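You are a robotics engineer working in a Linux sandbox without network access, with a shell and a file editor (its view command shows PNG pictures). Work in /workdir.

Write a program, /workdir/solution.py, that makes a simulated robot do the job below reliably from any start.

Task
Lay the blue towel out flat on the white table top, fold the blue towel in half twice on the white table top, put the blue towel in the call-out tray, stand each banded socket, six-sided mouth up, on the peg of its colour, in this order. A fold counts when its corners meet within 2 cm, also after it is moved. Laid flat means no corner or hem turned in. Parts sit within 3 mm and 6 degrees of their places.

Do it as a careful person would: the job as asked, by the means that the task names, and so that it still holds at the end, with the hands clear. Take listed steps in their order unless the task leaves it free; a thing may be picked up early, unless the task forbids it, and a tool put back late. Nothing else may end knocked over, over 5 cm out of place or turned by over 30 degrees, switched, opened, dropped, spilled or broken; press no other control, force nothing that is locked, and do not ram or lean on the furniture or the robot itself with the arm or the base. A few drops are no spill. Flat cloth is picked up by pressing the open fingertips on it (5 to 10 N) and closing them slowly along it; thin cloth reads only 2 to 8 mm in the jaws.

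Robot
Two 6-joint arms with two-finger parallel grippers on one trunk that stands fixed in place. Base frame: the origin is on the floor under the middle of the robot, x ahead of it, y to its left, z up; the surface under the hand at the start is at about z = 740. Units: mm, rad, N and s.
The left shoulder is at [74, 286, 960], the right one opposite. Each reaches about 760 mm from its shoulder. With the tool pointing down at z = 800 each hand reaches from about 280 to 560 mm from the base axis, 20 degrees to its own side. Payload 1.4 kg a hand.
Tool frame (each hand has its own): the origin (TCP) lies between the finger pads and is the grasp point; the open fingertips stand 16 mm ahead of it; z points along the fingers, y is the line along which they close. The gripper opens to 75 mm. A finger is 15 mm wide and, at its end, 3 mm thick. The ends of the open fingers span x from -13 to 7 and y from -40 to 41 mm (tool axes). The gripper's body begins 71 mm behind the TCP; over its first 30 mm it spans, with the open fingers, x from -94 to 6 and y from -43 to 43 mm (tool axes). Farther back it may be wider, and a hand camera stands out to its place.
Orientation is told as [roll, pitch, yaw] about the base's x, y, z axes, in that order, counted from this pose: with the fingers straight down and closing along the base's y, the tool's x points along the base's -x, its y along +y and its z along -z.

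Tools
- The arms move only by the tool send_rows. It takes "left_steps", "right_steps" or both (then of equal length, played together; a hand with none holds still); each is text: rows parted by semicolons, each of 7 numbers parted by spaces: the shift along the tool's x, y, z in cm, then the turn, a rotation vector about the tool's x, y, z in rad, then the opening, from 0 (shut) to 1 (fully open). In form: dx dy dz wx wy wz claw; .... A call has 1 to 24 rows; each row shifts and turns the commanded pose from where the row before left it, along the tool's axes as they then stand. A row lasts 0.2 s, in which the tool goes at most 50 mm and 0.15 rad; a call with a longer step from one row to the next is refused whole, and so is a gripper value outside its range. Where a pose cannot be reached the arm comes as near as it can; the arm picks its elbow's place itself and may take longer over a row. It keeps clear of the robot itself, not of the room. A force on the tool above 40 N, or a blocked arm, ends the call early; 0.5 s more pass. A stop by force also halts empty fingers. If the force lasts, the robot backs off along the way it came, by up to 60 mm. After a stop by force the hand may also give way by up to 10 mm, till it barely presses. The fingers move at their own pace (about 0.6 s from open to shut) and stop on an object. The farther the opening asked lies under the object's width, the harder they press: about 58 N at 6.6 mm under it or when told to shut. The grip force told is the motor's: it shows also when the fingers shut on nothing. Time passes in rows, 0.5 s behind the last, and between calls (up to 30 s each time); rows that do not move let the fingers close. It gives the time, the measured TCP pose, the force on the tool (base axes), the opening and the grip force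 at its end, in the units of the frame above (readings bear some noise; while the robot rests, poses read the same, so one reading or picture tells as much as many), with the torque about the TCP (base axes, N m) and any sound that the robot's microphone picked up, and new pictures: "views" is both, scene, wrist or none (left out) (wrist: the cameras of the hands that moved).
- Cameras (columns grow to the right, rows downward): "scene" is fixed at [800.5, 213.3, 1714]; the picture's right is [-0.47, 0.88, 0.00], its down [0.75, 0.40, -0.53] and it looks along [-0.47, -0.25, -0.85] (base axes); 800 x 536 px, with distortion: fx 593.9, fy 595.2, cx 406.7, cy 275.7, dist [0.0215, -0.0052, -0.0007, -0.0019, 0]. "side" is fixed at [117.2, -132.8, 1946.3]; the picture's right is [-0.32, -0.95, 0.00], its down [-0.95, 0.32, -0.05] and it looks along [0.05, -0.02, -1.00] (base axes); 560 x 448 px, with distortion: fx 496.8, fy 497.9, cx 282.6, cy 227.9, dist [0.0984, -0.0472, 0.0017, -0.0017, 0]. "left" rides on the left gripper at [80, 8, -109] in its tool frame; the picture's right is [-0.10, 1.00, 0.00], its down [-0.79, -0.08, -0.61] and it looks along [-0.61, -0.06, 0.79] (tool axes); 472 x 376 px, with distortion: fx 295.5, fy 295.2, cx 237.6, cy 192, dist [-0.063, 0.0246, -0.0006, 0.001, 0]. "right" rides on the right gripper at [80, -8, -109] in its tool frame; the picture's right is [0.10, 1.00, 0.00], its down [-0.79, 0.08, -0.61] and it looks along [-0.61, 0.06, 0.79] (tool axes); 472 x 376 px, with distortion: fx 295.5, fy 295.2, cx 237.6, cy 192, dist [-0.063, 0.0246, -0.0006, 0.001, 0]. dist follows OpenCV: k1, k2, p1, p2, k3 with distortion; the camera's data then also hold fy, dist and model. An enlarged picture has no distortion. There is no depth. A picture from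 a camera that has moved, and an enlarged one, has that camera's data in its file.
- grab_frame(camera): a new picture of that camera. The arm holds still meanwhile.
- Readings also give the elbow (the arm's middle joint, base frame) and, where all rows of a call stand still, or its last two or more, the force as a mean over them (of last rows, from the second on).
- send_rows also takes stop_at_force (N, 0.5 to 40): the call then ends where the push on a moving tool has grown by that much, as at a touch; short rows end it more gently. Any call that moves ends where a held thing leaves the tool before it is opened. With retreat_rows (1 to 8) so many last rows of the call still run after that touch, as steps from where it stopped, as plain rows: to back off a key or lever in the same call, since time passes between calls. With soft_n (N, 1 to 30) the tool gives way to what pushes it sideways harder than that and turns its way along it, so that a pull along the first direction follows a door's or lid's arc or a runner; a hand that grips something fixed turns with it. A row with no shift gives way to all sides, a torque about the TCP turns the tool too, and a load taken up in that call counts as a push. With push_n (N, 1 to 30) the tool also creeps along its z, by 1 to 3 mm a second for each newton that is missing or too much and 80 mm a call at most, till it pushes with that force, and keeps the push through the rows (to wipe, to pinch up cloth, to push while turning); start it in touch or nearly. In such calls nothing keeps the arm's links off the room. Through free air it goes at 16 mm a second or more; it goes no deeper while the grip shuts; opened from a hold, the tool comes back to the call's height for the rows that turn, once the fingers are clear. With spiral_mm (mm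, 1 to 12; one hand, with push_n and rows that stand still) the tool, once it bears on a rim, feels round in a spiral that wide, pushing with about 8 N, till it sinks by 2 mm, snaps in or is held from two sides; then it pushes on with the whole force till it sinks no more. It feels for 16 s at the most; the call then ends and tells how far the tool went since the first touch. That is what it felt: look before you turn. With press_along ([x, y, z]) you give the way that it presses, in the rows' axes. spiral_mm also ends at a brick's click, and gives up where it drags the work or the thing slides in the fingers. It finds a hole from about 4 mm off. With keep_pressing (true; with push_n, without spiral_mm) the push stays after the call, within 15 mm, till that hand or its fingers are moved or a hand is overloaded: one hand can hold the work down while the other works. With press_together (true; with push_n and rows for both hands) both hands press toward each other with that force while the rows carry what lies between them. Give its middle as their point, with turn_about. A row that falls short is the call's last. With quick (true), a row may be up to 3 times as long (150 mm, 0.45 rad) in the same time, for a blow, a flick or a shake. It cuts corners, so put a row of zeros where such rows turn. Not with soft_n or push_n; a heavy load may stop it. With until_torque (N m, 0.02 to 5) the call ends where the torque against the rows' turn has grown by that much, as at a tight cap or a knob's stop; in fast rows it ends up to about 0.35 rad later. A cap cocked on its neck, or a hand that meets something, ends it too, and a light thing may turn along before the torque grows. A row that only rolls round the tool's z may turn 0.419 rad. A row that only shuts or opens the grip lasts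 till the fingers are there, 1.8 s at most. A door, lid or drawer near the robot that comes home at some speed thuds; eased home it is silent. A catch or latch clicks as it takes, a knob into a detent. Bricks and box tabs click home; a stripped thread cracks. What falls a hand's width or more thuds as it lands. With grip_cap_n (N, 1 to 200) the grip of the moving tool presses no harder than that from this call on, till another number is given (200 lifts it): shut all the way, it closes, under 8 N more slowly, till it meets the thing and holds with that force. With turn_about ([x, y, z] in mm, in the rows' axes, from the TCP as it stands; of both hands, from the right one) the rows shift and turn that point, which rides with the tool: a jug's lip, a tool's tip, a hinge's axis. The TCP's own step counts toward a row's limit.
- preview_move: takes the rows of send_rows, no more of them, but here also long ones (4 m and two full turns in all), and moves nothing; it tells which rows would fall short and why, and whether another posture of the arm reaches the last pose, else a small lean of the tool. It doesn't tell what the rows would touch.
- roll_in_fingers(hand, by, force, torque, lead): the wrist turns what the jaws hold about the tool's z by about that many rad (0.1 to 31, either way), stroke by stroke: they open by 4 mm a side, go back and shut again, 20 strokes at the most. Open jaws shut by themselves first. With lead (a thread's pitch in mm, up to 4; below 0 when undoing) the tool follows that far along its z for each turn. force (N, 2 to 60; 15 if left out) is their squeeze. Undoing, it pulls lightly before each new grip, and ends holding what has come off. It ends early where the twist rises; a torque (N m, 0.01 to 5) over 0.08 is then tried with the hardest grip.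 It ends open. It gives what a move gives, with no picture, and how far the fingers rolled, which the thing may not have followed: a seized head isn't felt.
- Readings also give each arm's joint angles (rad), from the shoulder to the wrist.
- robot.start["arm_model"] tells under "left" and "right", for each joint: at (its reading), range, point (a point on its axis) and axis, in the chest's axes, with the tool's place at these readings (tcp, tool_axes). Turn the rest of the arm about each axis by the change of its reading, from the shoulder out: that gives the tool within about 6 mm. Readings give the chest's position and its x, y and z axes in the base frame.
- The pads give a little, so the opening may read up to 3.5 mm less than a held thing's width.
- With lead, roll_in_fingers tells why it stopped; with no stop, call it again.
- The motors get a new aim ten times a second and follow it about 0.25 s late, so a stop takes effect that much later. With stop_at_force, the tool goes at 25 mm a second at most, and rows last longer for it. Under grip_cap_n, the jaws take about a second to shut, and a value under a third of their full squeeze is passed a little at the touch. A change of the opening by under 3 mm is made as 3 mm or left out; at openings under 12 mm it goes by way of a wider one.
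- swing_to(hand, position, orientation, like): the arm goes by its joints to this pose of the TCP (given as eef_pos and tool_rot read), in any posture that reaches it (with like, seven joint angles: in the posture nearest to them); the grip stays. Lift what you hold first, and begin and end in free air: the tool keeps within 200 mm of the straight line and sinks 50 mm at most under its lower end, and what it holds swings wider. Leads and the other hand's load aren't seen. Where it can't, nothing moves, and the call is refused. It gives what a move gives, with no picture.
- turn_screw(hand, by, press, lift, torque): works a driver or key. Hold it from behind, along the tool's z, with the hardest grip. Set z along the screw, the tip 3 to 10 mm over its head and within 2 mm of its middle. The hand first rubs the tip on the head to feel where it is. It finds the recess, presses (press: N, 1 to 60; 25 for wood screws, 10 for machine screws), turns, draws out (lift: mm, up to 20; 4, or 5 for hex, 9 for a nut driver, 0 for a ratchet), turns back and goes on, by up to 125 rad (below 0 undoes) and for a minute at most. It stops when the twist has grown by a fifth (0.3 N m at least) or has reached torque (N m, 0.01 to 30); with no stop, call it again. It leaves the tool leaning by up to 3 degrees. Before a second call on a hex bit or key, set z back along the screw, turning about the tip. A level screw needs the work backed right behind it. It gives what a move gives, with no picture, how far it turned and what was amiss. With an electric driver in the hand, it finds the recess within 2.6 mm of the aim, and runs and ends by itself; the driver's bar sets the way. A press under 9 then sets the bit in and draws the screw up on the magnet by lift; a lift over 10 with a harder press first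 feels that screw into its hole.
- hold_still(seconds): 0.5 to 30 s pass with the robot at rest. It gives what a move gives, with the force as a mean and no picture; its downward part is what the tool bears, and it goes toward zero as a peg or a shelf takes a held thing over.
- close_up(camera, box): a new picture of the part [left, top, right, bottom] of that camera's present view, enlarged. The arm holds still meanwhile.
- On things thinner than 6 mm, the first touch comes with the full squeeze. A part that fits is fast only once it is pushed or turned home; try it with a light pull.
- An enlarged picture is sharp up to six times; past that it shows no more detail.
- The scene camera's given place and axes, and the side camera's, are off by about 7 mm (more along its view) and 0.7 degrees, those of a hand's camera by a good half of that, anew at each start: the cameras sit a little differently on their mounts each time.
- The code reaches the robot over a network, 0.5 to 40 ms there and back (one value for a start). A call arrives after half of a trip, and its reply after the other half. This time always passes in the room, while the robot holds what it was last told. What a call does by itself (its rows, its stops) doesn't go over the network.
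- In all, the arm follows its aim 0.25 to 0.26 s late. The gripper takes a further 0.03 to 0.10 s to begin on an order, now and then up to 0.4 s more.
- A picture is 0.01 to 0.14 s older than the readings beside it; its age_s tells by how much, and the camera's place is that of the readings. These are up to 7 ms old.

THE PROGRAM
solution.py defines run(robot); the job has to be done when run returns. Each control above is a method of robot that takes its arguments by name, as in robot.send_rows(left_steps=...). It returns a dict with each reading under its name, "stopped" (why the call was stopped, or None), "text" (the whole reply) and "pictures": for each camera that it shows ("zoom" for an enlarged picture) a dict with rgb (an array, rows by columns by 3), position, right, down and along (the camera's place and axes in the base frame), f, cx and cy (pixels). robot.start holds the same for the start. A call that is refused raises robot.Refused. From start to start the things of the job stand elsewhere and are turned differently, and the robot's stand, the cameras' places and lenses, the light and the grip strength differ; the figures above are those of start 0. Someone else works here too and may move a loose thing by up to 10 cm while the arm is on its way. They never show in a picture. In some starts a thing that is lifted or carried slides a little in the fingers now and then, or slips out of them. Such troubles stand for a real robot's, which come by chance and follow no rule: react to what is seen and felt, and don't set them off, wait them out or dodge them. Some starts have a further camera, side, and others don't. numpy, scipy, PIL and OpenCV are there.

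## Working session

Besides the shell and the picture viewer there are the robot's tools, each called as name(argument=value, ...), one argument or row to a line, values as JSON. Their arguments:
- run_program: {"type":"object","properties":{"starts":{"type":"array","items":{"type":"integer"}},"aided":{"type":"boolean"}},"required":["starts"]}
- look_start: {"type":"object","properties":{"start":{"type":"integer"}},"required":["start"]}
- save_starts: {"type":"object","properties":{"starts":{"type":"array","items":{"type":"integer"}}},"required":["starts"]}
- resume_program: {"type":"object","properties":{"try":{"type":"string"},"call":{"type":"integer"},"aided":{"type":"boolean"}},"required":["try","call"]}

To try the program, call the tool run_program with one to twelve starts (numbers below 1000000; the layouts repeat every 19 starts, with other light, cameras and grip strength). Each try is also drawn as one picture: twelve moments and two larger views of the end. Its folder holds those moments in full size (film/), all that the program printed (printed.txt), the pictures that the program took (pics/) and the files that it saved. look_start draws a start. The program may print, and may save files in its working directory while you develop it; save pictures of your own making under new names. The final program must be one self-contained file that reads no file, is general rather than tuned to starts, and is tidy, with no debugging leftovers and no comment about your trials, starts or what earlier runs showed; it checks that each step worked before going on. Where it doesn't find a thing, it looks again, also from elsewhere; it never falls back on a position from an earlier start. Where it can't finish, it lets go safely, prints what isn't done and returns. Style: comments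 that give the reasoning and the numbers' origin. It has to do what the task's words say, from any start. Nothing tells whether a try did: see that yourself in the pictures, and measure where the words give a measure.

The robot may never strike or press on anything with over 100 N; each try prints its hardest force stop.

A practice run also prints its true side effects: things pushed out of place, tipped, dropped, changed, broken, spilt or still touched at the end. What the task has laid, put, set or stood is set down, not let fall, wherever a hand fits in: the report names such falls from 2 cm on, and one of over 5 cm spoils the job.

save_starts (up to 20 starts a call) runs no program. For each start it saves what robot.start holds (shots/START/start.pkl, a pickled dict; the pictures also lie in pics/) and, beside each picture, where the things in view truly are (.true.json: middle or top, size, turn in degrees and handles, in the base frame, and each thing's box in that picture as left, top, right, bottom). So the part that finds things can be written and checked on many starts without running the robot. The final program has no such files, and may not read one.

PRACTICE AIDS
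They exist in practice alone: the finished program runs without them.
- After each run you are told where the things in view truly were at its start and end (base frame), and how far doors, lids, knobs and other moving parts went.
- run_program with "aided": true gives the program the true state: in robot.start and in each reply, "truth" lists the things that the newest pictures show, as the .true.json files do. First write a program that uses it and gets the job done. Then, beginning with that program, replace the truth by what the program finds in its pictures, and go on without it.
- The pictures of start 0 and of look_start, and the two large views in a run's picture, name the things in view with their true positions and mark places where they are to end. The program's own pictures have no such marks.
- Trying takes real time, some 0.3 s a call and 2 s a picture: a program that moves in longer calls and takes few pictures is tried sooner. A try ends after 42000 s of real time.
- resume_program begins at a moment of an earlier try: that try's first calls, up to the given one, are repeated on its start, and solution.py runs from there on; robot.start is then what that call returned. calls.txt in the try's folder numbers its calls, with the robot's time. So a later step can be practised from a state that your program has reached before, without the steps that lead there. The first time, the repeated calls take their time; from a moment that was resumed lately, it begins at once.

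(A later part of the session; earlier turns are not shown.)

```bash
cd /workdir && cat src/64_fold.py src/80_job.py
```

```text
# ----------------------------------------------------------------------------------------------
# Folding the towel and putting it in the tray
# ----------------------------------------------------------------------------------------------

PACKET_LONG, PACKET_WIDE = TOWEL_LONG / 2, TOWEL_SHORT / 2
HEM_GRIP = 24.0   # from the long hems to the middle of the pinch for the second fold
CLAMP_DEEP = 45.0  # how far the left fingers reach over the hanging hems
CLAMP_LOW = 172.0  # and how far under the right ones they shut: the corners hang 186 to 203 mm deep
DRAW_OUT = CLAMP_DEEP + 25  # which frees the left fingers again
SCOOP_OPENING, SCOOP_DEEP = 55.0, 35.0
SCOOP_ASIDE = 35.0  # from the spine's middle toward the open side, so that the pull runs to the corners


def scoop_tilt(opening):
    """Keeps the outer fingertip on the table while the inner one bears on four layers."""
    return 4 / max(opening, 11.5)


def packet_at(corner, facing):
    """The twice folded towel's corners. `corner` is that of the open layers, and the spine lies toward `facing`."""
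    right = np.cross(facing, UP)
    return np.array([corner + PACKET_LONG * a * facing + PACKET_WIDE * b * right for a, b in ((0, 1), (1, 1), (1, 0), (0, 0))])


class Towel(Laying):
    """A fold is made by pinching the towel along its middle and lifting it: the ridge becomes the crease,
    and the halves hang corner to corner. Then it is laid on the table again."""

    def __init__(self, shop):
        super().__init__(shop)
        self.facing = None  # where the packet's spine points

    def fold_into_tray(self):
        """Takes the towel from state to state. A step that has left it as it lay is tried again;
        if that does not help, or if a step has spoilt it, it is laid out anew."""
        steps = self.fold_lengthwise, self.fold_across, self.put_in_tray
        states = (lambda outline: all(self.good_hems(outline)),
                  lambda outline: self.is_folded(outline, TOWEL_LONG, self.lane.side),
                  lambda outline: self.is_folded(outline, PACKET_LONG, self.facing),
                  self.is_in_tray)
        outline, done, tries = self.lay_out(False), 0, 0
        while done < len(steps):
            made = steps[done](outline)
            self.put_down()
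            outline = self.survey()[0]
            print('STEP', done, made); fold_data(self, done + made)
            if made and states[done + 1](outline):
                done, tries = done + 1, 0
            elif tries < 2 and states[done](outline):
                tries += 1
            else:
                outline, done, tries = self.lay_out(True), 0, 0

    def fold_lengthwise(self, outline):
        rig, lane = self.rig, self.lane
        box = outline.rectangle(lane.side)
        ends = np.array([box[0] + box[3], box[1] + box[2]]) / 2
        along, inset = unit(ends[1] - ends[0]), 22.0
        spots = ends + np.outer([inset, -inset], along)
        span, drop = dist(*spots), (TOWEL_SHORT - PINCH_OPENING) / 2
        way = [(200, drop + 35, 0), (200, drop + 16, 0), (120, drop - 18, 0), (20, 22, 0), (0, SET_DOWN, 0)]
        grips, paths = {}, {}
        for hand, spot, side in zip(HANDS, spots, (inset, inset + span)):
            for askew in (0, 0.15, -0.15, 0.3, -0.3):
                # A hand keeps one lean all the way, so as not to wring the crease.
                yaw = heading(along) + askew
                leans = [lean for lean in np.arange(-0.3, 0.81, 0.05) if all(rig.room(hand, spot + up * UP, aim(yaw, lean)) > 0.06 for up in (0, 90))]
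                found = self.way_down(hand, lane.place(52, side), -lane.out, np.pi / 2 + askew, way, leans, 0.9)
                if found:
                    grips[hand], paths[hand] = (spot, aim(yaw, found[2])), found[1]
                    print('fold1', hand, askew, '%.2f %.2f' % (found[2], found[0] - 3 * abs(found[2])))
                    break
            else:
                return False
        grips = self.aim_at(outline, grips, 100)
        if not (grips and self.close_on(grips)):
            return False
        snap(self, 'pinched')
        if not self.carry({hand: [(at_height(rig.tip(hand), CLOTH_Z + drop + 40), rig.axes(hand))] for hand in HANDS}, speed=100):
            return False
        snap(self, 'lifted')
        if not self.carry(paths, speed=100):
            return False
        snap(self, 'laid')
        self.let_go(HANDS, -lane.out)
        self.middle = lane.place(100, TOWEL_LONG / 2)
        return True

    def way_down(self, hand, end, forward, turn, way, leans, most):
        """Strain, poses and lean of a hand that draws the packet forward onto its bed, or None.

        `way` lists the distance before the end, the height and how far the fingers should trail;
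        they trail more, up to `most`, where the arm needs that for its reach.
        """
        choices = []
        for lean in leans:
            R, poses, strain = aim(heading(forward) + turn, lean), [], 3 * abs(lean)
            for back, up, least in way[::-1]:
                tip = end - back * forward + up * UP
                trail = next((t for t in np.arange(least, most, 0.1) if self.rig.room(hand, tip, trailing(R, forward, t)) > 0.05), None)
                if trail is None:
                    break
                poses.insert(0, (tip, trailing(R, forward, trail)))
                strain += trail - least
            else:
                choices.append((strain, poses, lean))
        return min(choices, key=lambda choice: choice[0], default=None)

    def fold_across(self, outline):
        """The right hand lifts the strip by the middle of its long hems. Left to hang free, the four corners
        would fan out, so the left hand strokes them together and holds them till the packet lies on the table."""
        rig = self.rig
        box = outline.rectangle(self.lane.side)
        out = np.cross(UP, unit(box[1] + box[2] - box[0] - box[3]))
        spot = (box[2] + box[3]) / 2 - HEM_GRIP * out
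        corner, self.facing = self.packet_place()
        held, inward = self.hanging_pose(corner)
        lean = rig.least_lean('right', [spot, spot + 180 * UP], heading(out))
        grip = lean is not None and self.aim_at(outline, {'right': (spot, aim(heading(out), lean))}, 180)
        if not (grip and self.close_on(grip, Q.get('o2', 56.0), Q.get('f2', 15.0))):  # two layers take more to buckle
            return False
        snap(self, 'pinched')
        lifted = rig.within_reach('right', at_height(rig.tip('right'), TABLE_Z + 260), rig.axes('right'))
        if not (self.carry({'right': [lifted]}, speed=100) and self.carry({'right': [held]}, speed=120, rest=4)):
            return False
        snap(self, 'hung')
        if not self.clamp_corners(inward):
            return False
        snap(self, 'clamped')
        offset = rig.tip('left') - rig.tip('right')
        _, paths, free = self.bridge_poses(corner, self.facing, -offset[2], offset @ inward)
        if not (self.carry({hand: path[:3] for hand, path in paths.items()}, speed=100)
                and self.carry({hand: path[3:] for hand, path in paths.items()}, speed=SLOW)):
            return False
        snap(self, 'laid')
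        rig.jaws['right'] = 30.0
        rig.shift('right', 13 * self.facing, speed=SLOW, rest=2)
        rig.shift('right', 60 * UP)
        rig.park(['right'])
        rig.jaws['left'] = 14.0  # the lower finger stays where it is, and is then drawn out from under the packet
        rig.shift('left', 5 * rig.axes('left')[:, 1] * np.sign(rig.axes('left')[2, 1]), rest=2)
        rig.go('left', *free, speed=SLOW)
        self.middle = packet_at(corner, self.facing).mean(0)
        return True

    @staticmethod
    def clamp_poses(held, inward):
        """The left hand's way to the hanging hems, and down along them."""
        top = held + (CLAMP_DEEP - HEM_GRIP) * inward - 80 * UP  # lower than this, the layers have begun to part
        return [(tip, aim(heading(inward), np.pi / 2)) for tip in (top - 110 * inward, top, at_height(top, held[2] - CLAMP_LOW))]

    def hanging_pose(self, near):
        """The right hand's pose that leaves both arms most room, and the way that the left fingers then point."""
        rig, best = self.rig, (-np.inf, None, None)
        spots = [self.lane.place(out, side) for out in range(110, 240, 40) for side in range(20, 420, 50)]
        for spot, yaw in product(sorted(spots, key=lambda spot: dist(spot, near))[:12], (-1.6, -1.45)):
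            held = rig.within_reach('right', at_height(spot, 1060), aim(yaw + np.pi))
            poses = self.clamp_poses(held[0], toward(yaw))
            room = min(rig.room('left', *pose) for pose in poses)
            worth = min(200 * room, rig.arm_gap({'left': poses[1], 'right': held})) - dist(held[0], near) / 30
            best = max(best, (worth, held, toward(yaw)), key=lambda choice: choice[0])
        print('hanging', '%.0f' % best[0], fmt(best[1][0]), '%.2f' % heading(best[2]))
        return best[1:]

    def clamp_corners(self, inward):
        rig = self.rig
        before, top, low = self.clamp_poses(rig.tip('right'), inward)
        rig.jaws['left'] = FULL_OPENING
        rig.move({'left': rig.way_to('left', *before)}, speed=240)
        rig.go('left', *top, speed=100, rest=1)
        if self.holds('right') and rig.reached('left', top[0]):
            rig.set_jaws('left', [50, 30, 12, 12, 12])  # four layers are 8 mm thick, and slide through this slot
            rig.go('left', *low, speed=SLOW, rest=1)
            rig.set_jaws('left', [0, 0, 0])
        if not self.holds('left'):
            self.back_off('left')
        return all(map(self.holds, HANDS))

    def bridge_poses(self, corner, facing, length=CLAMP_LOW, aside=CLAMP_DEEP - HEM_GRIP, most=np.inf):
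        """Strain and poses with which the hands lower the packet like a drawbridge, hinged at the clamped corners,
        and the pose that frees the left fingers. The poses are left unfinished if the strain passes `most`.

        The left fingers end up over and under the layers, slanting just enough for the gripper to clear the table.
        """
        rig, right = self.rig, np.cross(facing, UP)
        hinge = at_height(corner + 31 * facing + 67 * right, TABLE_Z + 6)  # the hems swing out toward the left hand as they hang

        def clamp_axes(angle, slant):
            return rot(facing * slant) @ rot(-right * min(1.5 * angle, np.pi / 2)) @ aim(heading(right), np.pi / 2)

        for slant in (0.55, 0.75, 0.95, 1.15):  # a steeper hand stays further from the chest
            free = hinge - DRAW_OUT * right + 7 * UP, clamp_axes(1.5, slant)
            if rig.room('left', *free) > 0.05:
                break
        paths, strain = {hand: [] for hand in HANDS}, slant - 0.55 + 10 * (rig.room('left', *free) <= 0.05)
        for angle, up, slant in ((1.5, 2, 0.55), (1.3, 4, 0.55), (1.0, 22, 0.5), (0.7, 60, 0.35), (0.35, 110, 0.1)):
            clamp = hinge + up * UP, clamp_axes(angle, slant)
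            strain += 10 * (rig.room('left', *clamp) <= 0.05)
            if strain > most:
                break
            tip = clamp[0] + length * rot(-right * angle) @ UP - aside * right
            # The right fingers should trail; they do so less where the arm needs that for its reach.
            spines = ((less, (tip, trailing(aim(heading(-right) - 0.15 * (angle < 1)), facing, min(angle, 0.4) - less))) for less in np.arange(0, 1.0, 0.15))
            less, spine = next((choice for choice in spines if rig.room('right', *choice[1]) > 0.05), (20, (tip, aim(heading(-right)))))
            strain += less / 2 + max(65 - rig.arm_gap({'left': clamp, 'right': spine}), 0) / 15
            paths['left'].insert(0, clamp)
            paths['right'].insert(0, spine)
        return strain, paths, free

    def packet_place(self):
        """Corner and facing of the packet's place, from which it is easiest to draw into the tray."""
        shop, choices = self.shop, []
        for out, side, yaw in product(range(40, 240, 30), range(-150, 240, 30), np.arange(0.1, 1.4, 0.2)):
            corner, facing = self.lane.place(out, side), toward(yaw)
            box = packet_at(corner, facing)
            rim = np.vstack([np.linspace(a, b, 6) for a, b in zip(box, np.roll(box, -1, 0))] + [box[1:3] + 30 * facing])
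            if shop.gap(rim).min() > 25 and shop.is_open_table(rim).all():
                choices.append((self.drag_way(box)[0], corner, facing))
        best = (np.inf, None, None)
        for strain, corner, facing in sorted(choices, key=lambda choice: choice[0]):
            if strain < best[0]:
                strain += self.bridge_poses(corner, facing, most=min(best[0], 10) - strain)[0]
            if strain + 0.3 < min(best[0], 10):  # the way into the tray adds that much at least
                best = min(best, (strain + self.drag_plan(packet_at(corner, facing))[0], corner, facing), key=lambda choice: choice[0])
        if best[0] > 10:
            raise GiveUp('there is no place on the table from which the folded towel can be taken to the tray')
        print('packet', '%.2f' % best[0], fmt(best[1]), '%.2f' % heading(best[2]))
        return best[1:]

    def drag_way(self, box):
        """Strain and points of the fingers' way from the packet's spine over the tray's near rim into the bay.

        The packet follows like a trailer; it should have come into line when it passes the rim.
        """
        rail = self.shop.rail
        facing, forward = unit(box[1] + box[2] - box[0] - box[3]), self.shop.into_bay()
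        grip = (box[1] + box[2]) / 2 + SCOOP_ASIDE * np.cross(UP, facing) - (SCOOP_DEEP + 15) * facing
        wall = at_height(rail.place(BAY_CENTRE) - BAY_HALF[1] * forward + 20 * np.cross(UP, forward), TABLE_Z)
        first = np.clip((grip - wall) @ forward / 2, -150, -45)
        last = PACKET_LONG - SCOOP_DEEP + 22
        # The rim is 28 mm high, and the spine droops beside the fingers.
        points = [wall + run * forward + up * UP for run, up in ((first, 45), (-20, 52), (20, 56), (90, 52), (last - 20, 42), (last, 22))]
        tail, strain = grip - 110 * facing, abs(wrap(heading(points[0] - grip) - heading(facing))) + dist(grip, wall) / 500
        for tip in np.vstack([np.linspace(a, b, 8) for a, b in zip([grip] + points, points[:4])]):
            tail = tip - 110 * unit(at_height(tip - tail, 0))
            strain += min([dist(tail, place) for place in self.shop.sockets.values()] + [np.inf]) < 115
        return strain + 6 * abs(wrap(heading(tip - tail) - heading(forward))), points

    def drag_plan(self, box):
        """Strain, hand, pose for the scoop, and poses into the bay."""
        rig, forward, best = self.rig, self.shop.into_bay(), (np.inf, None, None, None)
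        facing, points = unit(box[1] + box[2] - box[0] - box[3]), self.drag_way(box)[1]
        spot = (box[1] + box[2]) / 2 + SCOOP_ASIDE * np.cross(UP, facing) - (SCOOP_DEEP - SCOOP_OPENING / 2) * facing
        for hand, turn in product(HANDS, (-np.pi / 2, np.pi / 2)):
            for lean in (0, 0.1, -0.1, 0.2, -0.2, 0.3, -0.3, 0.4, -0.4, 0.5, 0.6):
                first, last = (trailing(aim(heading(facing) + turn, lean), facing, scoop_tilt(opening)) for opening in (SCOOP_OPENING, 0))
                if min(rig.room(hand, spot, first), rig.room(hand, spot + 120 * UP, first), rig.room(hand, spot - 45 * facing, last)) > 0.06:
                    # Turned a little further, the hand offsets the pull's being off centre.
                    poses = [rig.within_reach(hand, point, trailing(aim(heading(forward) + turn + 0.1), forward, 0.3), 0.05) for point in points]
                    miss = max(np.linalg.norm(pose[0] - point) + 100 * (rig.room(hand, *pose) < 0.05) for pose, point in zip(poses, points))
                    strain = 4 * abs(lean) + miss / 10 + max(np.arccos(-pose[1][2, 2]) for pose in poses)
                    best = min(best, (strain, hand, (spot, first), poses), key=lambda choice: choice[0])
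                    break
        return best

    def put_in_tray(self, outline):
        """Scoops up the packet's spine and draws it over the rim. The rest stays flat, so the layers keep their places.

        The inner finger pins the layers while the outer one runs under them from the bare table.
        The hand follows by more than half of the jaws' stroke, as a taut top layer would be drawn off the others.
        """
        rig = self.rig
        self.shop.follow_tray()
        box = outline.rectangle(self.facing)
        facing, forward = unit(box[1] + box[2] - box[0] - box[3]), self.shop.into_bay()
        strain, hand, grip, poses = self.drag_plan(box)
        grip = strain < 10 and self.aim_at(outline, {hand: grip}, 120)
        print('into tray', hand, '%.2f %.2f' % (strain, self.drag_way(box)[0]), poses and fmt([np.arccos(-p[1][2, 2]) for p in poses], 2))
        if not (grip and self.close_on(grip, SCOOP_OPENING, 8.0, 8.0, motion=lambda a, b: np.r_[
                0.7 * (b - a) * facing, (scoop_tilt(b) - scoop_tilt(a)) * np.cross(UP, facing)])):
            return False
        snap(self, 'scooped')
        if not self.carry({hand: poses}, speed=80):
            return False
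        snap(self, 'dragged')
        R = rig.axes(hand)
        ahead = 25 * R[:, 1] * np.sign(R[:, 1] @ forward)
        rig.jaws[hand] = 50.0  # the outer finger makes way for the spine to unroll, and must not sink in doing so
        rig.shift(hand, at_height(ahead, abs(ahead[2])), speed=SLOW, rest=2)
        rig.shift(hand, 20 * UP - 50 * R[:, 2], speed=SLOW)
        self.middle, self.facing = poses[-1][0] - 70 * forward, forward
        return True

    def is_folded(self, outline, length, along):
        """Layers that do not meet make the outline larger than the packet should be, or leave its corners blunt."""
        box = outline.rectangle(along)
        over = dist(box, np.roll(box, -1, 0)) - np.tile([length, TOWEL_SHORT / 2], 2)
        blunt = dist(box[:, None], outline.rim).min(1)
        print('folded? over', fmt(over), 'blunt', fmt(blunt), 'area %.3f' % (outline.area / length / TOWEL_SHORT * 2))
        return np.abs(over).max() < 17 and blunt.max() < 18 and outline.area < 1.12 * length * TOWEL_SHORT / 2

    def is_in_tray(self, outline):
        self.shop.follow_tray()
        rail = self.shop.rail
        beyond = (np.abs(rail.local(outline.rim) - BAY_CENTRE)[:, :2] - BAY_HALF).max()
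        print('beyond the bay %.0f' % beyond)
        return self.is_folded(outline, PACKET_LONG, rail.R[:, 1]) and beyond < 8


# ----------------------------------------------------------------------------------------------
# The job
# ----------------------------------------------------------------------------------------------

TIME_LIMIT = 3000.0


class Shop:
    """What is known of the workplace: the tray, the table's edge, the sockets and the towel's lane."""

    def __init__(self, rig, calibration):
        self.rig, self.rail = rig, calibration.rail
        self.edge = TableEdge(self.rail, [fitted for name, _, fitted, _ in calibration.sightings if name in HANDS]
                              + [self.rail.seen_from(view) for view in rig.fixed.values()])
        self.sockets = {}
        self.lane = None
        self.bay_filling = 0.0
        rig.ground = self.ground

    def gap(self, points, but=None):
        """Distance on the table to the tray or the nearest socket's side."""
        gaps = [self.rail.tray_gap(points)] + [dist(points, place) - 14 for k, place in self.sockets.items() if k != but]
        return np.min(gaps, 0)

    def ground(self, points):
        """Height of what stands near the points."""
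        heights = [np.where(self.rail.tray_gap(points) < 25, RAIL_Z + PEG_HEIGHT - 1, TABLE_Z)]
        heights += [np.where(dist(points, place) < 39, place[2] + HALF_LENGTH + 1, TABLE_Z) for place in self.sockets.values()]
        return np.max(heights, 0)

    def out_of_time(self):
        return self.rig.reply['clock'] > TIME_LIMIT

    def follow_tray(self):
        """Checks in the fixed cameras whether the tray has been moved, and notes its new place if so."""
        rail, fits = self.rail, []
        for name in self.rig.fixed:
            view = self.rig.look_at(name, rail.place([(x, y, 0) for x in (-140, 120) for y in (-260, 260)]))
            score, found = search_rail(view, rail.origin, 120, rail.yaw + np.radians(np.arange(-30, 31, 3)))
            fit, shift, turn = Sight(view, found.origin).fit_rail(found, found.origin, 200)
            print('tray', name, '%.2f %.2f' % (score, fit), fmt(found.origin + shift - rail.origin, 1), '%.3f' % (found.yaw + turn - rail.yaw))
            if score > 0.2 and fit > 0.2:
                fits.append((fit, Rail(*(found.origin + shift)[:2], found.yaw + turn)))
        if fits and all(dist(found.place(PEGS), rail.place(PEGS)).max() > 6 for _, found in fits):
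            self.rail = max(fits, key=lambda fit: fit[0])[1]

    def into_bay(self):
        """The bay's long axis, pointing away from the lane."""
        return self.rail.R[:, 1] * np.sign(self.rail.R[:, 1] @ (self.rail.origin - self.lane.place(0, TOWEL_LONG / 2)))

    def free_for_fingers(self, points):
        in_bay = (np.abs(self.rail.local(points) - BAY_CENTRE)[..., :2] < BAY_HALF - 15).all(-1)
        return in_bay | (self.gap(points) > 20) & (self.edge.depth(points) > 8) & (chest_gap(at_height(points, 800)) > 10)

    def is_open_table(self, points):
        """Within the lane's length and in front of the table's middle, clear of its edge and of the chest."""
        side = (points - self.lane.origin) @ self.lane.side
        return (side < TOWEL_DIAGONAL + 30) & (self.edge.depth(points) > 15) & (self.edge.depth(points) < 620) & (points[..., 0] > CHEST[1, 0] + 5)

    def bed(self, points):
        """Height of what a thing at the points rests on: the table, the rail, or the bay's floor and what is in it."""
        on_rail = self.rail.local(points)[..., 0] < BAY_CENTRE[0] - BAY_HALF[0]
        return np.where(self.rail.tray_gap(points) > 0, TABLE_Z, np.where(on_rail, RAIL_Z, TABLE_Z + 4 + self.bay_filling))


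def clear_lane(shop, sockets):
    """Chooses the towel's lane, and moves aside the sockets that the towel would sweep over."""
    sockets.survey(range(9))
    shop.lane = lane = Lane(shop.rail, shop.edge, shop.sockets.values())
    corners = [lane.place(out, side) for out in (0, lane.depth - 30) for side in (0, TOWEL_DIAGONAL)]
    corners.append(shop.rail.place(BAY_CENTRE) - BAY_HALF[1] * shop.into_bay())
    swept = cv2.convexHull(np.float32(np.vstack([Cloth(shop).survey()[0].rim, corners])[:, :2]))
    sockets.clear(lambda place, margin: -cv2.pointPolygonTest(swept, (float(place[0]), float(place[1])), True) < SOCKET_BERTH + margin)


def let_go_safely(rig):
    """Lowers whatever is still held till it rests, and takes the hands away."""
    for hand in HANDS:
        if rig.jaws[hand] == 0 and rig.opening(hand) > 0.7:
            rig.go(hand, at_height(rig.tip(hand), min(rig.tip(hand)[2], CARRY_Z + HALF_LENGTH)), speed=100)
            rig.set_jaws(hand, [0] * 20, push_n=2.0, press_along=(rig.axes(hand).T @ -UP).tolist())
            rig.set_jaws(hand, [PINCH_OPENING] * 3)
    rig.park()


def run(robot):
    rig = Rig(robot)
    undone = 'the towel is not folded in the tray, and the sockets are not on their pegs'
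    try:
        calibration = Calibration(rig)
        calibration.run()
        shop = Shop(rig, calibration)
        sockets = Sockets(shop)
        clear_lane(shop, sockets)
        Towel(shop).fold_into_tray()
        undone, shop.bay_filling = 'not all sockets are on their pegs', 10.0
        missing = sockets.stand_all()
        print('Not done: no socket stands on the peg for ' + ', '.join(missing) if missing else 'The job is done.')
    except (GiveUp, robot.Refused) as reason:
        print('Not done: %s (%s).' % (undone, reason))
    let_go_safely(rig)
```

```bash
cd /workdir && cat src/30_rig.py dev/debug.py dev/p32.py
```

```text
# ----------------------------------------------------------------------------------------------
# Moving and looking, in the true frame
# ----------------------------------------------------------------------------------------------

class GiveUp(Exception):
    """The job cannot be carried on; the text says why."""


FULL_OPENING = 75.0
FINGER_END = np.array([-3.0, 0.0, 16.0])  # middle of the fingers' ends in the tool frame (task)
FINGER_APEX = np.array([[6.0, -39.3, 16.0], [6.0, 39.3, 16.0]])  # the open fingers' corners nearest the camera
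ROWS_PER_CALL = 24
ROW_TURN = 0.12  # rad a row, under the 0.15 allowed
CHEST = np.array([[-130.0, -430.0, 800.0], [165.0, 430.0, 860.0]])  # the plate that bears the arms, from pictures
# Points on the gripper's body (task), on the wrist behind it and on the camera's case, in the tool frame.
HAND_HULL = np.array([(x, y, z) for xs, ys, zs in (((-94, -44, 6), (-43, 0, 43), (-71, -101)), ((-85, 0), (-40, 40), (-140, -200)),
                                                   ((66, 97), (-24, 24), (-97, -125))) for x in xs for y in ys for z in zs], float)
OPEN_FINGERS = np.array([(-3, way * y, z) for way in (-1, 1) for y, z in ((41, 16), (46, -10), (50, -35))], float)
JAW_SLIDES = np.array([(x, y, z) for x in (-60, 0) for y in (-70, 70) for z in (-60, -100)], float)  # with the jaws open


def chest_gap(points):
    return np.linalg.norm(np.maximum(np.maximum(CHEST[0] - points, points - CHEST[1]), 0), axis=-1)


def yaw_of(R):
    return heading(np.cross(R[:, 1], UP))


def hull(tip, R, points=HAND_HULL):
    return tip + (points - FINGER_END) @ R.T


def pose_between(a, b, share):
    return a[0] + share * (b[0] - a[0]), a[1] @ rot(share * rotvec(a[1].T @ b[1]))


def row_share(a, b):
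    """How much of a row's 50 mm and 0.15 rad a step takes."""
    return max(np.linalg.norm(b[0] - a[0]) / 49, np.linalg.norm(rotvec(a[1].T @ b[1])) / 0.147)


class Rig:
    """The robot with calibrated poses. A hand's pose is (place of the fingers' end, tool axes)."""

    def __init__(self, robot):
        self.robot = robot
        self.reply = robot.start
        self.arms = {hand: Arm(hand, robot.start) for hand in HANDS}
        self.fixed = {name: View(picture) for name, picture in robot.start['pictures'].items() if name not in HANDS}
        self.lenses = {name: View(picture) for name, picture in robot.start['pictures'].items()}
        self.jaws = {hand: FULL_OPENING for hand in HANDS}
        self.ground = lambda points: TABLE_Z  # height of what stands under the points, once that is known
        self.at_rest = True

    def call(self, control, **arguments):
        reply = getattr(self.robot, control)(**arguments)
        if 'left_eef_pos' in reply:
            self.reply = reply
        return reply

    def joints(self, hand):
        return joints_for(hand, *self.arms[hand].read(self.reply))

    def pose(self, hand):
        p, R = self.arms[hand].true_pose(self.joints(hand))
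        return p + R @ FINGER_END, R

    def tip(self, hand):
        return self.pose(hand)[0]

    def axes(self, hand):
        return self.pose(hand)[1]

    def opening(self, hand):
        return self.reply[hand + '_opening']

    def joints_at(self, hand, tip, R):
        return self.arms[hand].motor_joints(tip - R @ FINGER_END, R)

    def room(self, hand, tip, R):
        """How freely the hand takes the pose: rad to a joint's stop, with 100 mm to chest or table counted as 1."""
        points = hull(tip, R)
        mast = dist(tip - 257 * R[:, 2], [0, 0]) - 130  # the wrist must stay off the post between the shoulders
        shoulder = min(dist(part[part[:, 2] < 1050], SHOULDER[hand]).min(initial=200) - least  # and the hand off its arm's foot
                       for part, least in ((points, 70), (hull(tip, R, JAW_SLIDES), 97)))
        gap = min(chest_gap(np.vstack([points, hull(tip, R, OPEN_FINGERS)])).min(), (points[:, 2] - self.ground(points)).min(), mast, shoulder)
        return min(self.arms[hand].room(tip - R @ FINGER_END, R), gap / 100)

    def body(self, hand, tip, R):
        """Points all along the arm and round the hand."""
        points, _ = chain(hand, self.joints_at(hand, tip, R))
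        return np.vstack([np.linspace(a, b, 5) for a, b in zip(points, points[1:])] + [hull(tip, R)])

    def arm_gap(self, poses):
        """Between the two arms. Under some 45 mm the robot holds them back, and does not tell."""
        left, right = (self.body(hand, *(poses.get(hand) or self.pose(hand))) for hand in HANDS)
        return np.linalg.norm(left[:, None] - right, axis=-1).min()

    def leg(self, hand, begin, end, count):
        """Motor joints along a straight line, or along an even joint move if the line leaves the reach."""
        parts = np.arange(1, count + 1) / count
        line = np.array([self.joints_at(hand, *pose_between(begin, end, share)) for share in parts])
        first = self.joints_at(hand, *begin)
        jumps = np.abs(np.diff(np.vstack([first, line]), axis=0)).max()
        if (line > JOINT_LOW).all() and (line < JOINT_HIGH).all() and jumps < 0.5:
            return line
        return first + parts[:, None] * (np.clip(line[-1], JOINT_LOW + 0.02, JOINT_HIGH - 0.02) - first)

    def move(self, paths, speed=200.0, rest=0, **options):
        """Leads the hands through their poses together, at `speed` mm a second at most.

        Each move starts from the measured pose, so what the soft joints fell short of before is
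        made good. Returns the last reply; its "stopped" tells if the move ended early.
        """
        paths = {hand: [self.pose(hand)] + [self.within_reach(hand, *pose, margin=0.0) for pose in path] for hand, path in paths.items()}
        poses = {hand: [self.arms[hand].read(self.reply)] for hand in paths}
        for k in range(1, max(map(len, paths.values()))):
            ends = {hand: (path[min(k - 1, len(path) - 1)], path[min(k, len(path) - 1)]) for hand, path in paths.items()}
            count, over = 1, max(max(np.linalg.norm(b[0] - a[0]) / (0.2 * speed),
                                     np.linalg.norm(rotvec(a[1].T @ b[1])) / ROW_TURN) for a, b in ends.values())
            for _ in range(4):  # where the joints lead, the hand goes farther than the straight line
                count = int(np.clip(np.ceil(count * over), 1, 100))
                legs = {hand: [(points[4], R) for points, R in (chain(hand, q) for q in self.leg(hand, *ends[hand], count))]
                        for hand in paths}
                over = max(row_share(a, b) for hand in paths for a, b in zip(poses[hand][-1:] + legs[hand], legs[hand]))
                if over <= 1:
                    break
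            for step in range(count):
                parts = int(np.ceil(max(row_share(poses[hand][-1], legs[hand][step]) for hand in paths) + 1e-6))
                for hand in paths:
                    poses[hand] += [pose_between(poses[hand][-1], legs[hand][step], (part + 1) / parts) for part in range(parts)]
        rows = {hand: [np.r_[a[1].T @ (b[0] - a[0]) / 10, rotvec(a[1].T @ b[1]), self.jaws[hand] / FULL_OPENING]
                       for a, b in zip(chain_, chain_[1:] + chain_[-1:] * rest)] for hand, chain_ in poses.items()}
        return self.send(rows, **options)

    def send(self, rows, **options):
        count, self.at_rest = len(next(iter(rows.values()))), False
        for first in range(0, count, ROWS_PER_CALL):
            steps = {hand + '_steps': ';'.join(' '.join('%.5f' % v for v in (*row[:6], np.clip(row[6], 0, 1)))
                                                for row in part[first:first + ROWS_PER_CALL])
                     for hand, part in rows.items()}
            reply = self.call('send_rows', **steps, **options)
            if reply['stopped']:
                break
        return reply

    def go(self, hand, tip, R=None, **options):
        return self.move({hand: [(np.asarray(tip, float), self.axes(hand) if R is None else R)]}, **options)

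    def shift(self, hands, by, **options):
        hands = [hands] if isinstance(hands, str) else hands
        return self.move({hand: [(self.tip(hand) + by, self.axes(hand))] for hand in hands}, **options)

    def set_jaws(self, hands, openings, **options):
        """One row for each opening (mm) while the hands stand still."""
        hands = [hands] if isinstance(hands, str) else hands
        self.jaws.update({hand: openings[-1] for hand in hands})
        return self.send({hand: [np.r_[np.zeros(6), o / FULL_OPENING] for o in openings] for hand in hands}, **options)

    def camera_pose(self, name):
        if name in HANDS:
            return self.arms[name].camera_pose(self.joints(name))
        return self.fixed[name].p, self.fixed[name].R

    def steady(self, name):
        """A picture is older than the readings, so a hand's camera must be at rest for its pose to be known."""
        if name in HANDS and not self.at_rest:
            self.call('hold_still', seconds=0.5)
            self.at_rest = True

    def look(self, name):
        self.steady(name)
        picture = self.call('grab_frame', camera=name)['pictures'][name]
        return View(picture, *self.camera_pose(name))

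    def outlook(self, name):
        """The camera's present pose and lens, without taking a picture."""
        return View(self.lenses[name].picture, *self.camera_pose(name))

    def look_at(self, name, points):
        """An enlarged picture that just holds the points, as far as the camera covers them."""
        self.steady(name)
        whole = self.outlook(name)
        uv = np.clip(whole.pixels(points).reshape(-1, 2), 0, whole.size)
        share = np.clip((np.ptp(uv, axis=0) / whole.size).max(), 1 / 6, 1)  # sharp up to six times (task)
        half = share * whole.size / 2
        middle = np.clip((uv.min(0) + uv.max(0)) / 2, half, whole.size - half)
        box = [int(v) for v in np.r_[middle - half, middle + half]]
        picture = self.call('close_up', camera=name, box=box)['pictures']['zoom']
        return View(picture, *self.camera_pose(name))

    def parked(self, hand):
        """Swung out to its own side, a hand hides nothing of the table from the fixed cameras."""
        yaw = 1.6 if hand == 'left' else -1.6
        return at_height(SHOULDER[hand] + 260 * toward(yaw), 950), aim(yaw)

    def park(self, hands=HANDS):
        """Parks the hands together, and one by one if they stop each other."""
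        for group in [hands] + [[hand] for hand in hands] * 2:
            away = [hand for hand in group if np.linalg.norm(self.tip(hand) - self.parked(hand)[0]) > 30]
            if away:
                self.jaws.update({hand: FULL_OPENING for hand in away})
                self.move({hand: self.way_to(hand, *self.parked(hand)) for hand in away}, speed=240)

    def way_to(self, hand, tip, R, over=TABLE_Z + 130):
        """Poses that rise, travel and sink. The default height clears even the crumpled towel.

        The travel keeps on an arc round the shoulder, as a straight line could cut the chest.
        """
        now, R0 = self.pose(hand)
        way = []
        if now[2] < over - 15:
            way.append(self.within_reach(hand, at_height(now, over), R0))
        a, b = now - SHOULDER[hand], tip - SHOULDER[hand]
        if abs(wrap(heading(b) - heading(a))) > 0.9:
            q = (self.joints_at(hand, *(way[-1] if way else (now, R0)))
                 + self.joints_at(hand, *self.within_reach(hand, at_height(tip, max(over, tip[2])), R))) / 2
            p, middle = self.arms[hand].true_pose(q)
            p = p + middle @ FINGER_END
            way.append(self.within_reach(hand, at_height(p, max(p[2], over)), middle))
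        if tip[2] < over - 15:
            way.append(self.within_reach(hand, at_height(tip, over), R))
        return way + [(tip, R)]

    def within_reach(self, hand, tip, R, margin=0.08):
        """The pose itself, or one with the fingers leaning outward, then raised, then drawn in, as little as needed."""
        outward = unit(at_height(tip - SHOULDER[hand], 0))
        for short in (0, 25, 50, 100):
            for rise in range(0, 100, 12):
                for lean in np.arange(0, 1.5, 0.05):
                    pose = tip + rise * UP - short * outward, rot(np.cross(outward, UP) * lean) @ R
                    if self.room(hand, *pose) > margin:
                        return pose
        return tip, R

    def reached(self, hand, tip):
        return np.linalg.norm(self.tip(hand) - tip) < 15  # the soft joints rest up to a centimetre off (task)

    def clear_of_fingers(self, hand, view, points):
        """Which points the hand's camera sees past its open fingers."""
        place, axes = self.arms[hand].camera_in_tool()
        sight = (points - view.p) @ view.R @ axes.T
        # Where the sight lines pass the fingers' face that is turned to the camera.
        _, y, z = np.moveaxis(place + sight * ((FINGER_APEX[0, 0] - place[0]) / np.minimum(sight[..., :1], -1e-3)), -1, 0)
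        return view.shows(points) & ((z > 24) | ((np.abs(y) < 32) & (z > -30)))

    def carry_poses(self, hand, points, yaw):
        """Poses through the points with one yaw, as near to the wanted one as the arm allows."""
        best = (np.inf, None)
        for turn in sorted(np.arange(-3.0, 3.1, 0.2), key=abs):
            poses = [self.within_reach(hand, point, aim(yaw + turn)) for point in points]
            miss = max(np.linalg.norm(pose[0] - point) + 1000 * (self.room(hand, *pose) < 0.05) for pose, point in zip(poses, points))
            best = min(best, (miss + 25 * abs(turn), poses), key=lambda choice: choice[0])
            if best[0] <= 25 * abs(turn) + 5:
                break
        return best[1]

    def least_lean(self, hand, points, yaw):
        """The least lean with which level jaws reach all the points, or None."""
        for lean in list(np.arange(0, 0.85, 0.05)) + [-0.1, -0.2, -0.3]:
            if all(self.room(hand, point, aim(yaw, lean)) > 0.06 for point in points):
                return lean
        return None


# ---- dev only ----
import time, pickle
np.set_printoptions(suppress=True, linewidth=200)
def fmt(a, n=0):
    a = np.round(np.asarray(a, float), n)
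    return str((a.astype(int) if n == 0 else a).tolist()).replace(' ', '')
import builtins
_log = open('log.txt', 'w') if __name__ != 'offline' else None
def print(*a, loud=False, **k):
    builtins.print(*a, file=_log, flush=True, **k)
    if loud: builtins.print(*a, **k)
class Dbg:
    cal = None
    truth = {}; n = 0; verbose = True; views = []; t0 = time.time(); rig = None
_call = Rig.call
def _dcall(self, control, **a):
    t = time.time(); r = _call(self, control, **a); Dbg.n += 1; Dbg.rig = self
    for th in r.get('truth') or []:
        Dbg.truth[th['name'] + ('_bay' if th['name'] == 'call-out tray' and 'top' in th else '')] = th
    if control == 'send_rows' and (Dbg.verbose or r['stopped']):
        hs = [h for h in HANDS if h + '_steps' in a]
        print('  #%d t%.0f' % (Dbg.n, r['clock']), 'r%d' % (a[hs[0] + '_steps'].count(';') + 1), ' | '.join('%s %s F%s o%.1f g%.0f' % (h[0], fmt(self.tip(h)), fmt(r[h + '_force']), r[h + '_opening'], r[h + '_gripper_force']) for h in hs), (r['stopped'] or '')[:110])
    return r
Rig.call = _dcall
def _keep(f):
    def g(self, name, *a):
        v = f(self, name, *a)
        Dbg.views.append(dict(n=Dbg.n, name=name, p=v.p, R=v.R, pic={k: x for k, x in v.picture.items() if k != 'rgb'}, poses={h: self.pose(h) for h in HANDS}, truth=dict(Dbg.truth), corners=true_corners(False) if Dbg.cal and Dbg.cal.rail and 'call-out tray_bay' in Dbg.truth else None, opening={h: self.opening(h) for h in HANDS}))
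        v.n = Dbg.n; cv2.imwrite('v%03d_%s.png' % (Dbg.n, name), v.rgb[..., ::-1])
        pickle.dump(Dbg.views, open('views.pkl', 'wb'))
        return v
    return g
Rig.look = _keep(Rig.look); Rig.look_at = _keep(Rig.look_at)
def true_corners(show=True):
    t = Dbg.truth.get('blue towel')
    if t is None: return None
    c = mine(t['own_corners'])
    if show: print('     towel', fmt(c), t['lies_open'], 'top', t['top_z'], 'apart', fmt(sorted(np.linalg.norm(c[i] - c[j]) for i in range(4) for j in range(i)), 0)[1:-1].split(',')[1::4])
    return c
def mine(p):
    T = Dbg.truth['call-out tray_bay']; Q = rot([0, 0, np.radians(T['yaw'] + 90)])
    return Dbg.cal.rail.place((np.asarray(p, float) - T['top']) @ Q + BAY_CENTRE)
_ci = Calibration.__init__
def _dci(self, rig):
    _ci(self, rig); Dbg.cal = self
    for th in rig.robot.start.get('truth') or []:
        Dbg.truth[th['name'] + ('_bay' if th['name'] == 'call-out tray' and 'top' in th else '')] = th
Calibration.__init__ = _dci
def save_state(rig, cal, **more):
    pickle.dump(dict(arms={h: (a.error, a.mount) for h, a in rig.arms.items()}, fixed={n: (v.picture, v.p, v.R) for n, v in rig.fixed.items()},
        lenses={n: v.picture for n, v in rig.lenses.items()}, rail=(*cal.rail.origin[:2], cal.rail.yaw), truth=Dbg.truth, **more), open('state.pkl', 'wb'))
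def load_state(robot, path, n=0):
    s = pickle.load(open(path, 'rb'))
    rig = Rig.__new__(Rig); rig.robot = robot; rig.reply = robot.start; rig.arms = {}; rig.at_rest = False
    for h in HANDS:
        a = Arm.__new__(Arm); a.hand = h; a.error, a.mount = s['arms'][h]; rig.arms[h] = a
    rig.fixed = {n: View(*v) for n, v in s['fixed'].items()}; rig.lenses = {n: View(p) for n, p in s['lenses'].items()}
    if 'left_opening' in robot.start:
        rig.jaws = {h: 0.0 if robot.start[h + '_gripper_force'] > 3 else min(75.0, robot.start[h + '_opening']) for h in HANDS}
    Dbg.truth.update(s.get('truth', {})); cal = Calibration(rig); cal.rail = Rail(*s['rail']); Dbg.n = n; Dbg.rig = rig
    pickle.dump(s, open('state.pkl', 'wb'))
    return rig, cal, s
def restore(robot):
    """Claims the first queued experiment whose moment matches the clock."""
    import glob, os
    for f in sorted(glob.glob('/workdir/tmp/queue/*.pkl')):
        q = pickle.load(open(f, 'rb'))
        t = float(open('/workdir/runs/%s/calls.txt' % q['run']).read().split('\n')[q['call'] - 1].split()[1])
        if abs(t - robot.start['clock']) < 0.11:
            try: os.rename(f, f + '.done')
            except OSError: continue
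            break
    else: raise SystemExit('nothing queued')
    rig, cal, s = load_state(robot, '/workdir/runs/%s/state.pkl' % q['run'], q['call'])
    shop = Shop.__new__(Shop); shop.rig, shop.rail = rig, cal.rail; rig.ground = shop.ground
    shop.edge = TableEdge.__new__(TableEdge); vars(shop.edge).update(s['edge'])
    shop.lane = Lane.__new__(Lane); vars(shop.lane).update(s['lane']); shop.sockets = {COLOURS.index(k) if isinstance(k, str) else k: p for k, p in s['sockets'].items()}; shop.bay_filling = 0.0
    print('EXP', q, loud=True); Q.update(q)
    return rig, shop, q
def true_sockets(): return {COLOURS.index(k.split()[0]): mine(t['centre']) for k, t in Dbg.truth.items() if 'socket' in k}
def check_sockets(s):
    if not Dbg.truth: return
    T = true_sockets()
    print('   err', ' '.join('%s %s t%d' % (COLOURS[k][:3], fmt(s.places[k] - T[k]) if k in s.places else 'MISSING', Dbg.truth[COLOURS[k] + ' banded socket']['tilt']) for k in T if k not in s.places or np.linalg.norm(s.places[k] - T[k]) > 5 or Dbg.truth[COLOURS[k] + ' banded socket']['tilt'] > 5))
def check_one(k, centre):
    if Dbg.truth: print('   true', fmt(true_sockets()[k] - centre, 1), 't%d' % Dbg.truth[COLOURS[k] + ' banded socket']['tilt'], '#%d' % Dbg.n)
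def check_held(k, move):
    if Dbg.truth: print('   would end off by', fmt(true_sockets()[k] + move - Dbg.cal.rail.place(PEGS[k]) - 15 * UP, 1))
_sv = Cloth.survey
def _dsv(self, **k):
    o = _sv(self, **k); print('survey at', Dbg.n, len(o)); true_corners(); return o
Cloth.survey = _dsv
Q = {}
def snap(t, what):
    rig = t.rig; c = np.mean([rig.tip(h) for h in HANDS if t.holds(h)] or [t.middle], 0)
    rig.look_at('scene', [at_height(c, z) + (x, y, 0) for x in (-200, 200) for y in (-260, 260) for z in (740, 850)]); print('SNAP', what, Dbg.n, end=''); true_corners()
def guarded(f):
    import traceback
    def g(robot):
        try: f(robot)
        except Exception: traceback.print_exc(file=_log); print('CRASH', ' '.join(traceback.format_exc().split('\n')[-5:])[-300:], loud=True)
    return g
def metrics(what, t):
    c = true_corners(False)
    if c is None: return print('RES %-6s' % what, 't%.0f #%d' % (t.rig.reply['clock'], Dbg.n), loud=True)
    D = np.linalg.norm(c[:, None] - c, axis=-1)
    print('RES %-6s' % what, 't%.0f #%d' % (t.rig.reply['clock'], Dbg.n), 'open', Dbg.truth['blue towel']['lies_open'], 'd01 %.0f d23 %.0f d03 %.0f d12 %.0f d02 %.0f d13 %.0f' % (D[0, 1], D[2, 3], D[0, 3], D[1, 2], D[0, 2], D[1, 3]), loud=True)
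    return D
def fold_data(t, state):
    metrics('state%d' % state, t); rig = t.rig
    if state >= 2 and Dbg.truth:
        for name in rig.fixed: rig.look_at(name, [t.middle + (x, y, 0) for x in (-150, 150) for y in (-150, 150)])
        c = true_corners(False)
        if np.ptp(c, axis=0).max() < 60:
            c = c.mean(0); hand = min(HANDS, key=lambda h: dist(c, SHOULDER[h])); yaw = heading(c - SHOULDER[hand])
            rig.move({hand: rig.way_to(hand, *rig.within_reach(hand, c + 90 * UP + 20 * toward(yaw), aim(yaw, 0.3)))}, speed=240, rest=1)
            rig.look_at(hand, c + 60 * BOX); rig.park()
        print('fold data till', Dbg.n)
_run = run
_T = Towel.__init__
def _dT(self, shop):
    save_state(shop.rig, Dbg.cal, edge=vars(shop.edge), lane=vars(shop.lane), sockets=shop.sockets); print('towel begins at', Dbg.n, 't%.0f' % shop.rig.reply['clock'], 'lane', fmt(shop.lane.origin), fmt(shop.lane.out, 2), shop.lane.depth, loud=True)
    Dbg.verbose = True; Dbg.shop = shop; _T(self, shop)
Towel.__init__ = _dT
_L = Laying.lay_out
def _dL(self, anew):
    o = _L(self, anew); metrics('flat', self); return o
Laying.lay_out = _dL
@guarded
def run(robot):
    global TIME_LIMIT
    TIME_LIMIT = 640
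    _run(robot); Dbg.rig.look('scene')
    print('RES end t%.0f' % Dbg.rig.reply['clock'], 'cpu %.0f' % time.process_time(), 'wall %.0f' % (time.time() - Dbg.t0), loud=True)
```

```bash
cd /workdir && ls runs | grep ^065 && cd dev && cat lay.py && python3 lay.py 065 2>&1 | head -30; grep -n "STEP\|LAY\|survey\|lowest\|RES" ../runs/065_start1/log.txt | cut -c1-150 | tail -40
```

```text
065_start0
065_start1
065_start10
065_start11
065_start12
065_start16
065_start17
065_start2
065_start3
065_start4
065_start5
065_start7
"""lay.py RUNPREFIX [starts]: one line per start on the laying rounds"""
import sys, glob, re
for d in sorted(glob.glob('/workdir/runs/%s_start*' % sys.argv[1]), key=lambda d: int(d.split('start')[1])):
    if sys.argv[2:] and d.split('start')[1] not in sys.argv[2:]: continue
    out, t, kind, notes = [], 0, 'A', ''
    for l in open(d + '/log.txt'):
        m = re.match(r'  #(\d+) t(\d+)', l)
        if m:
            t = m.group(2)
            if 'force' in l or 'block' in l: notes += '!'
        if l.startswith('near hem'): kind = 'N' + l.split()[-3] + ('s' if l.split()[-1] == 'True' else '')
        if l.startswith('lowest'): notes += 'l'
        if l.startswith('span'): notes += '(%s)' % l.split()[1][:3]
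        if l.startswith('hem ends'): notes += 'h'
        if l.startswith('flat?'): out.append('=%s' % l.split('area ')[1][:4].lstrip('0'))
        if l.startswith('LAY'): out.append('%s%s%s' % (kind, notes, '>' + l.split()[1][:3] if l.split()[2] not in ('None', 'False') else 'X')); kind, notes = 'A', ''
        if l.startswith('RES'): out.append('[%s %s %s]' % (l.split()[1], l.split()[2], l.split()[3] if 'flat' in l else max(re.findall(r'd\d\d (\d+)', l) or ['?'], key=lambda v: int(v) if v != '?' else 0) if 'state1' not in l else min(zip(*[iter(map(int, re.findall(r'd\d\d (\d+)', l)))] * 2), key=max, default='')))
    print(d.split('start')[1] + ':', ' '.join(out))
0: =.20 Al(417)hh(385)>out =.67 N425s(378)>inw =1.00 [flat t344 #184] [state1 t399 (4, 9)] [state2 t436 26] [state3 t481 104] =.27 AX
1: =.21 Al(434)hh(386)>out =.58 N422s(400)>inw =.96 =.99 [flat t367 #197] [state1 t417 (5, 11)] [state2 t454 79] =.30 AX =.30 AX =.30 AX =.30 AX =.30 AX [end t649 ?]
2: =.14 AlllX =.27 Al(369)hX =.28 Al(384)hX =.27 Al(373)hX =.36 AX =.36 Al(447)h(388)>out [end t649 ?]
3: =.19 Al(294)hX =.33 Al(410)hh(436)>out =.38 All(306)hX =.37 Al(427)hh(434)>out =.38 Al(318)hX [end t646 ?]
4: =.17 Al(385)hX =.31 Al(440)hh(384)>out =.24 Al(422)h(352)>out =.55 N411(382)>inw =.60 N430s(395)>out =.36 Al(417)hh(429)>out [end t727 ?]
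5: =.16 Al(360)h(382)>out =.61 N424s(386)>inw =.99 [flat t280 #156] [state1 t327 (9, 4)] [state2 t364 41] =.28 Al(430)h(367)>out =.57 N369(309)>out =.61 N424s(388)>inw =.90 N422s(386)>out [end t657 ?]
7: =.18 Al(351)h(372)>out =.57 N424s(394)>inw =1.00 [flat t293 #150] [state1 t343 (9, 5)] [state2 t378 29] [state3 t425 43] =.27 A!l(252)hX =.38 All(456)hh(385)>out [end t667 ?]
10: =.18 Alll(347)h(365)>out =.59 N399s(348)>out =.62 N426s(388)>inw =.99 [flat t382 #221] [state1 t427 (1, 9)] [state2 t464 58] [state3 t511 53] [end t657 ?]
11: =.24 Al(388)h(343)>out =.55 N426s(387)>inw =.97 N430s(384)>out =.63 N420s(396)>inw =1.00 [flat t410 #202] [state1 t469 (6, 7)] [state2 t507 265] =.29 AlllX =.47 Al(453)hhX [end t714 ?]
12: =.18 Al(443)hh(350)>out =.30 Al(305)hX =.66 N384(335)>out =.32 Al(381)hX =.49 Al(403)h(385)>out =.59 N429s(378)>inw =1.00 [flat t600 #325] [state1 t641 (4, 10)] [state2 t678 25] [state2 t711 25] [state2 t743 25] [state2 t775 25] [end t784 ?]
16: =.20 Al(404)hh(399)>out =.58 N428s(399)>inw =1.00 [flat t311 #157] [state1 t361 (3, 10)] [state2 t397 231] =.27 Al(421)h(389)>out =.52 All(420)h(380)>out =.56 N423s(399)>inw [end t697 ?]
17: =.18 Al(381)h(418)>out =.39 Al(453)hh(439)>out =.36 AlllX =.29 Al(288)hX =.32 Al(423)hh(374)>out [end t737 ?]
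21:survey at 55 2
60:survey at 88 2
76:lowest [428,-214,1097]
88:survey at 122 2
96:survey at 129 2
112:LAY outward 386.47561506825645
119:survey at 151 2
138:LAY inward 400.1386088309765
147:survey at 179 2
162:survey at 197 2
165:RES flat   t367 #197 open 0.99 d01 291 d23 294 d03 424 d12 437 d02 525 d13 515
189:survey at 222 2
191:STEP 0 True
192:RES state1 t417 #222 open 0.51 d01 5 d23 11 d03 434 d12 438 d02 443 d13 429
212:survey at 243 2
214:STEP 1 True
215:RES state2 t454 #243 open 0.3 d01 68 d23 66 d03 48 d12 14 d02 79 d13 64
219:survey at 247 2
236:LAY outward False
238:survey at 268 2
256:LAY outward False
259:survey at 291 2
277:LAY outward False
280:survey at 314 2
298:LAY outward False
301:survey at 337 2
319:LAY outward False
323:RES end t649 cpu 69 wall 1242
```

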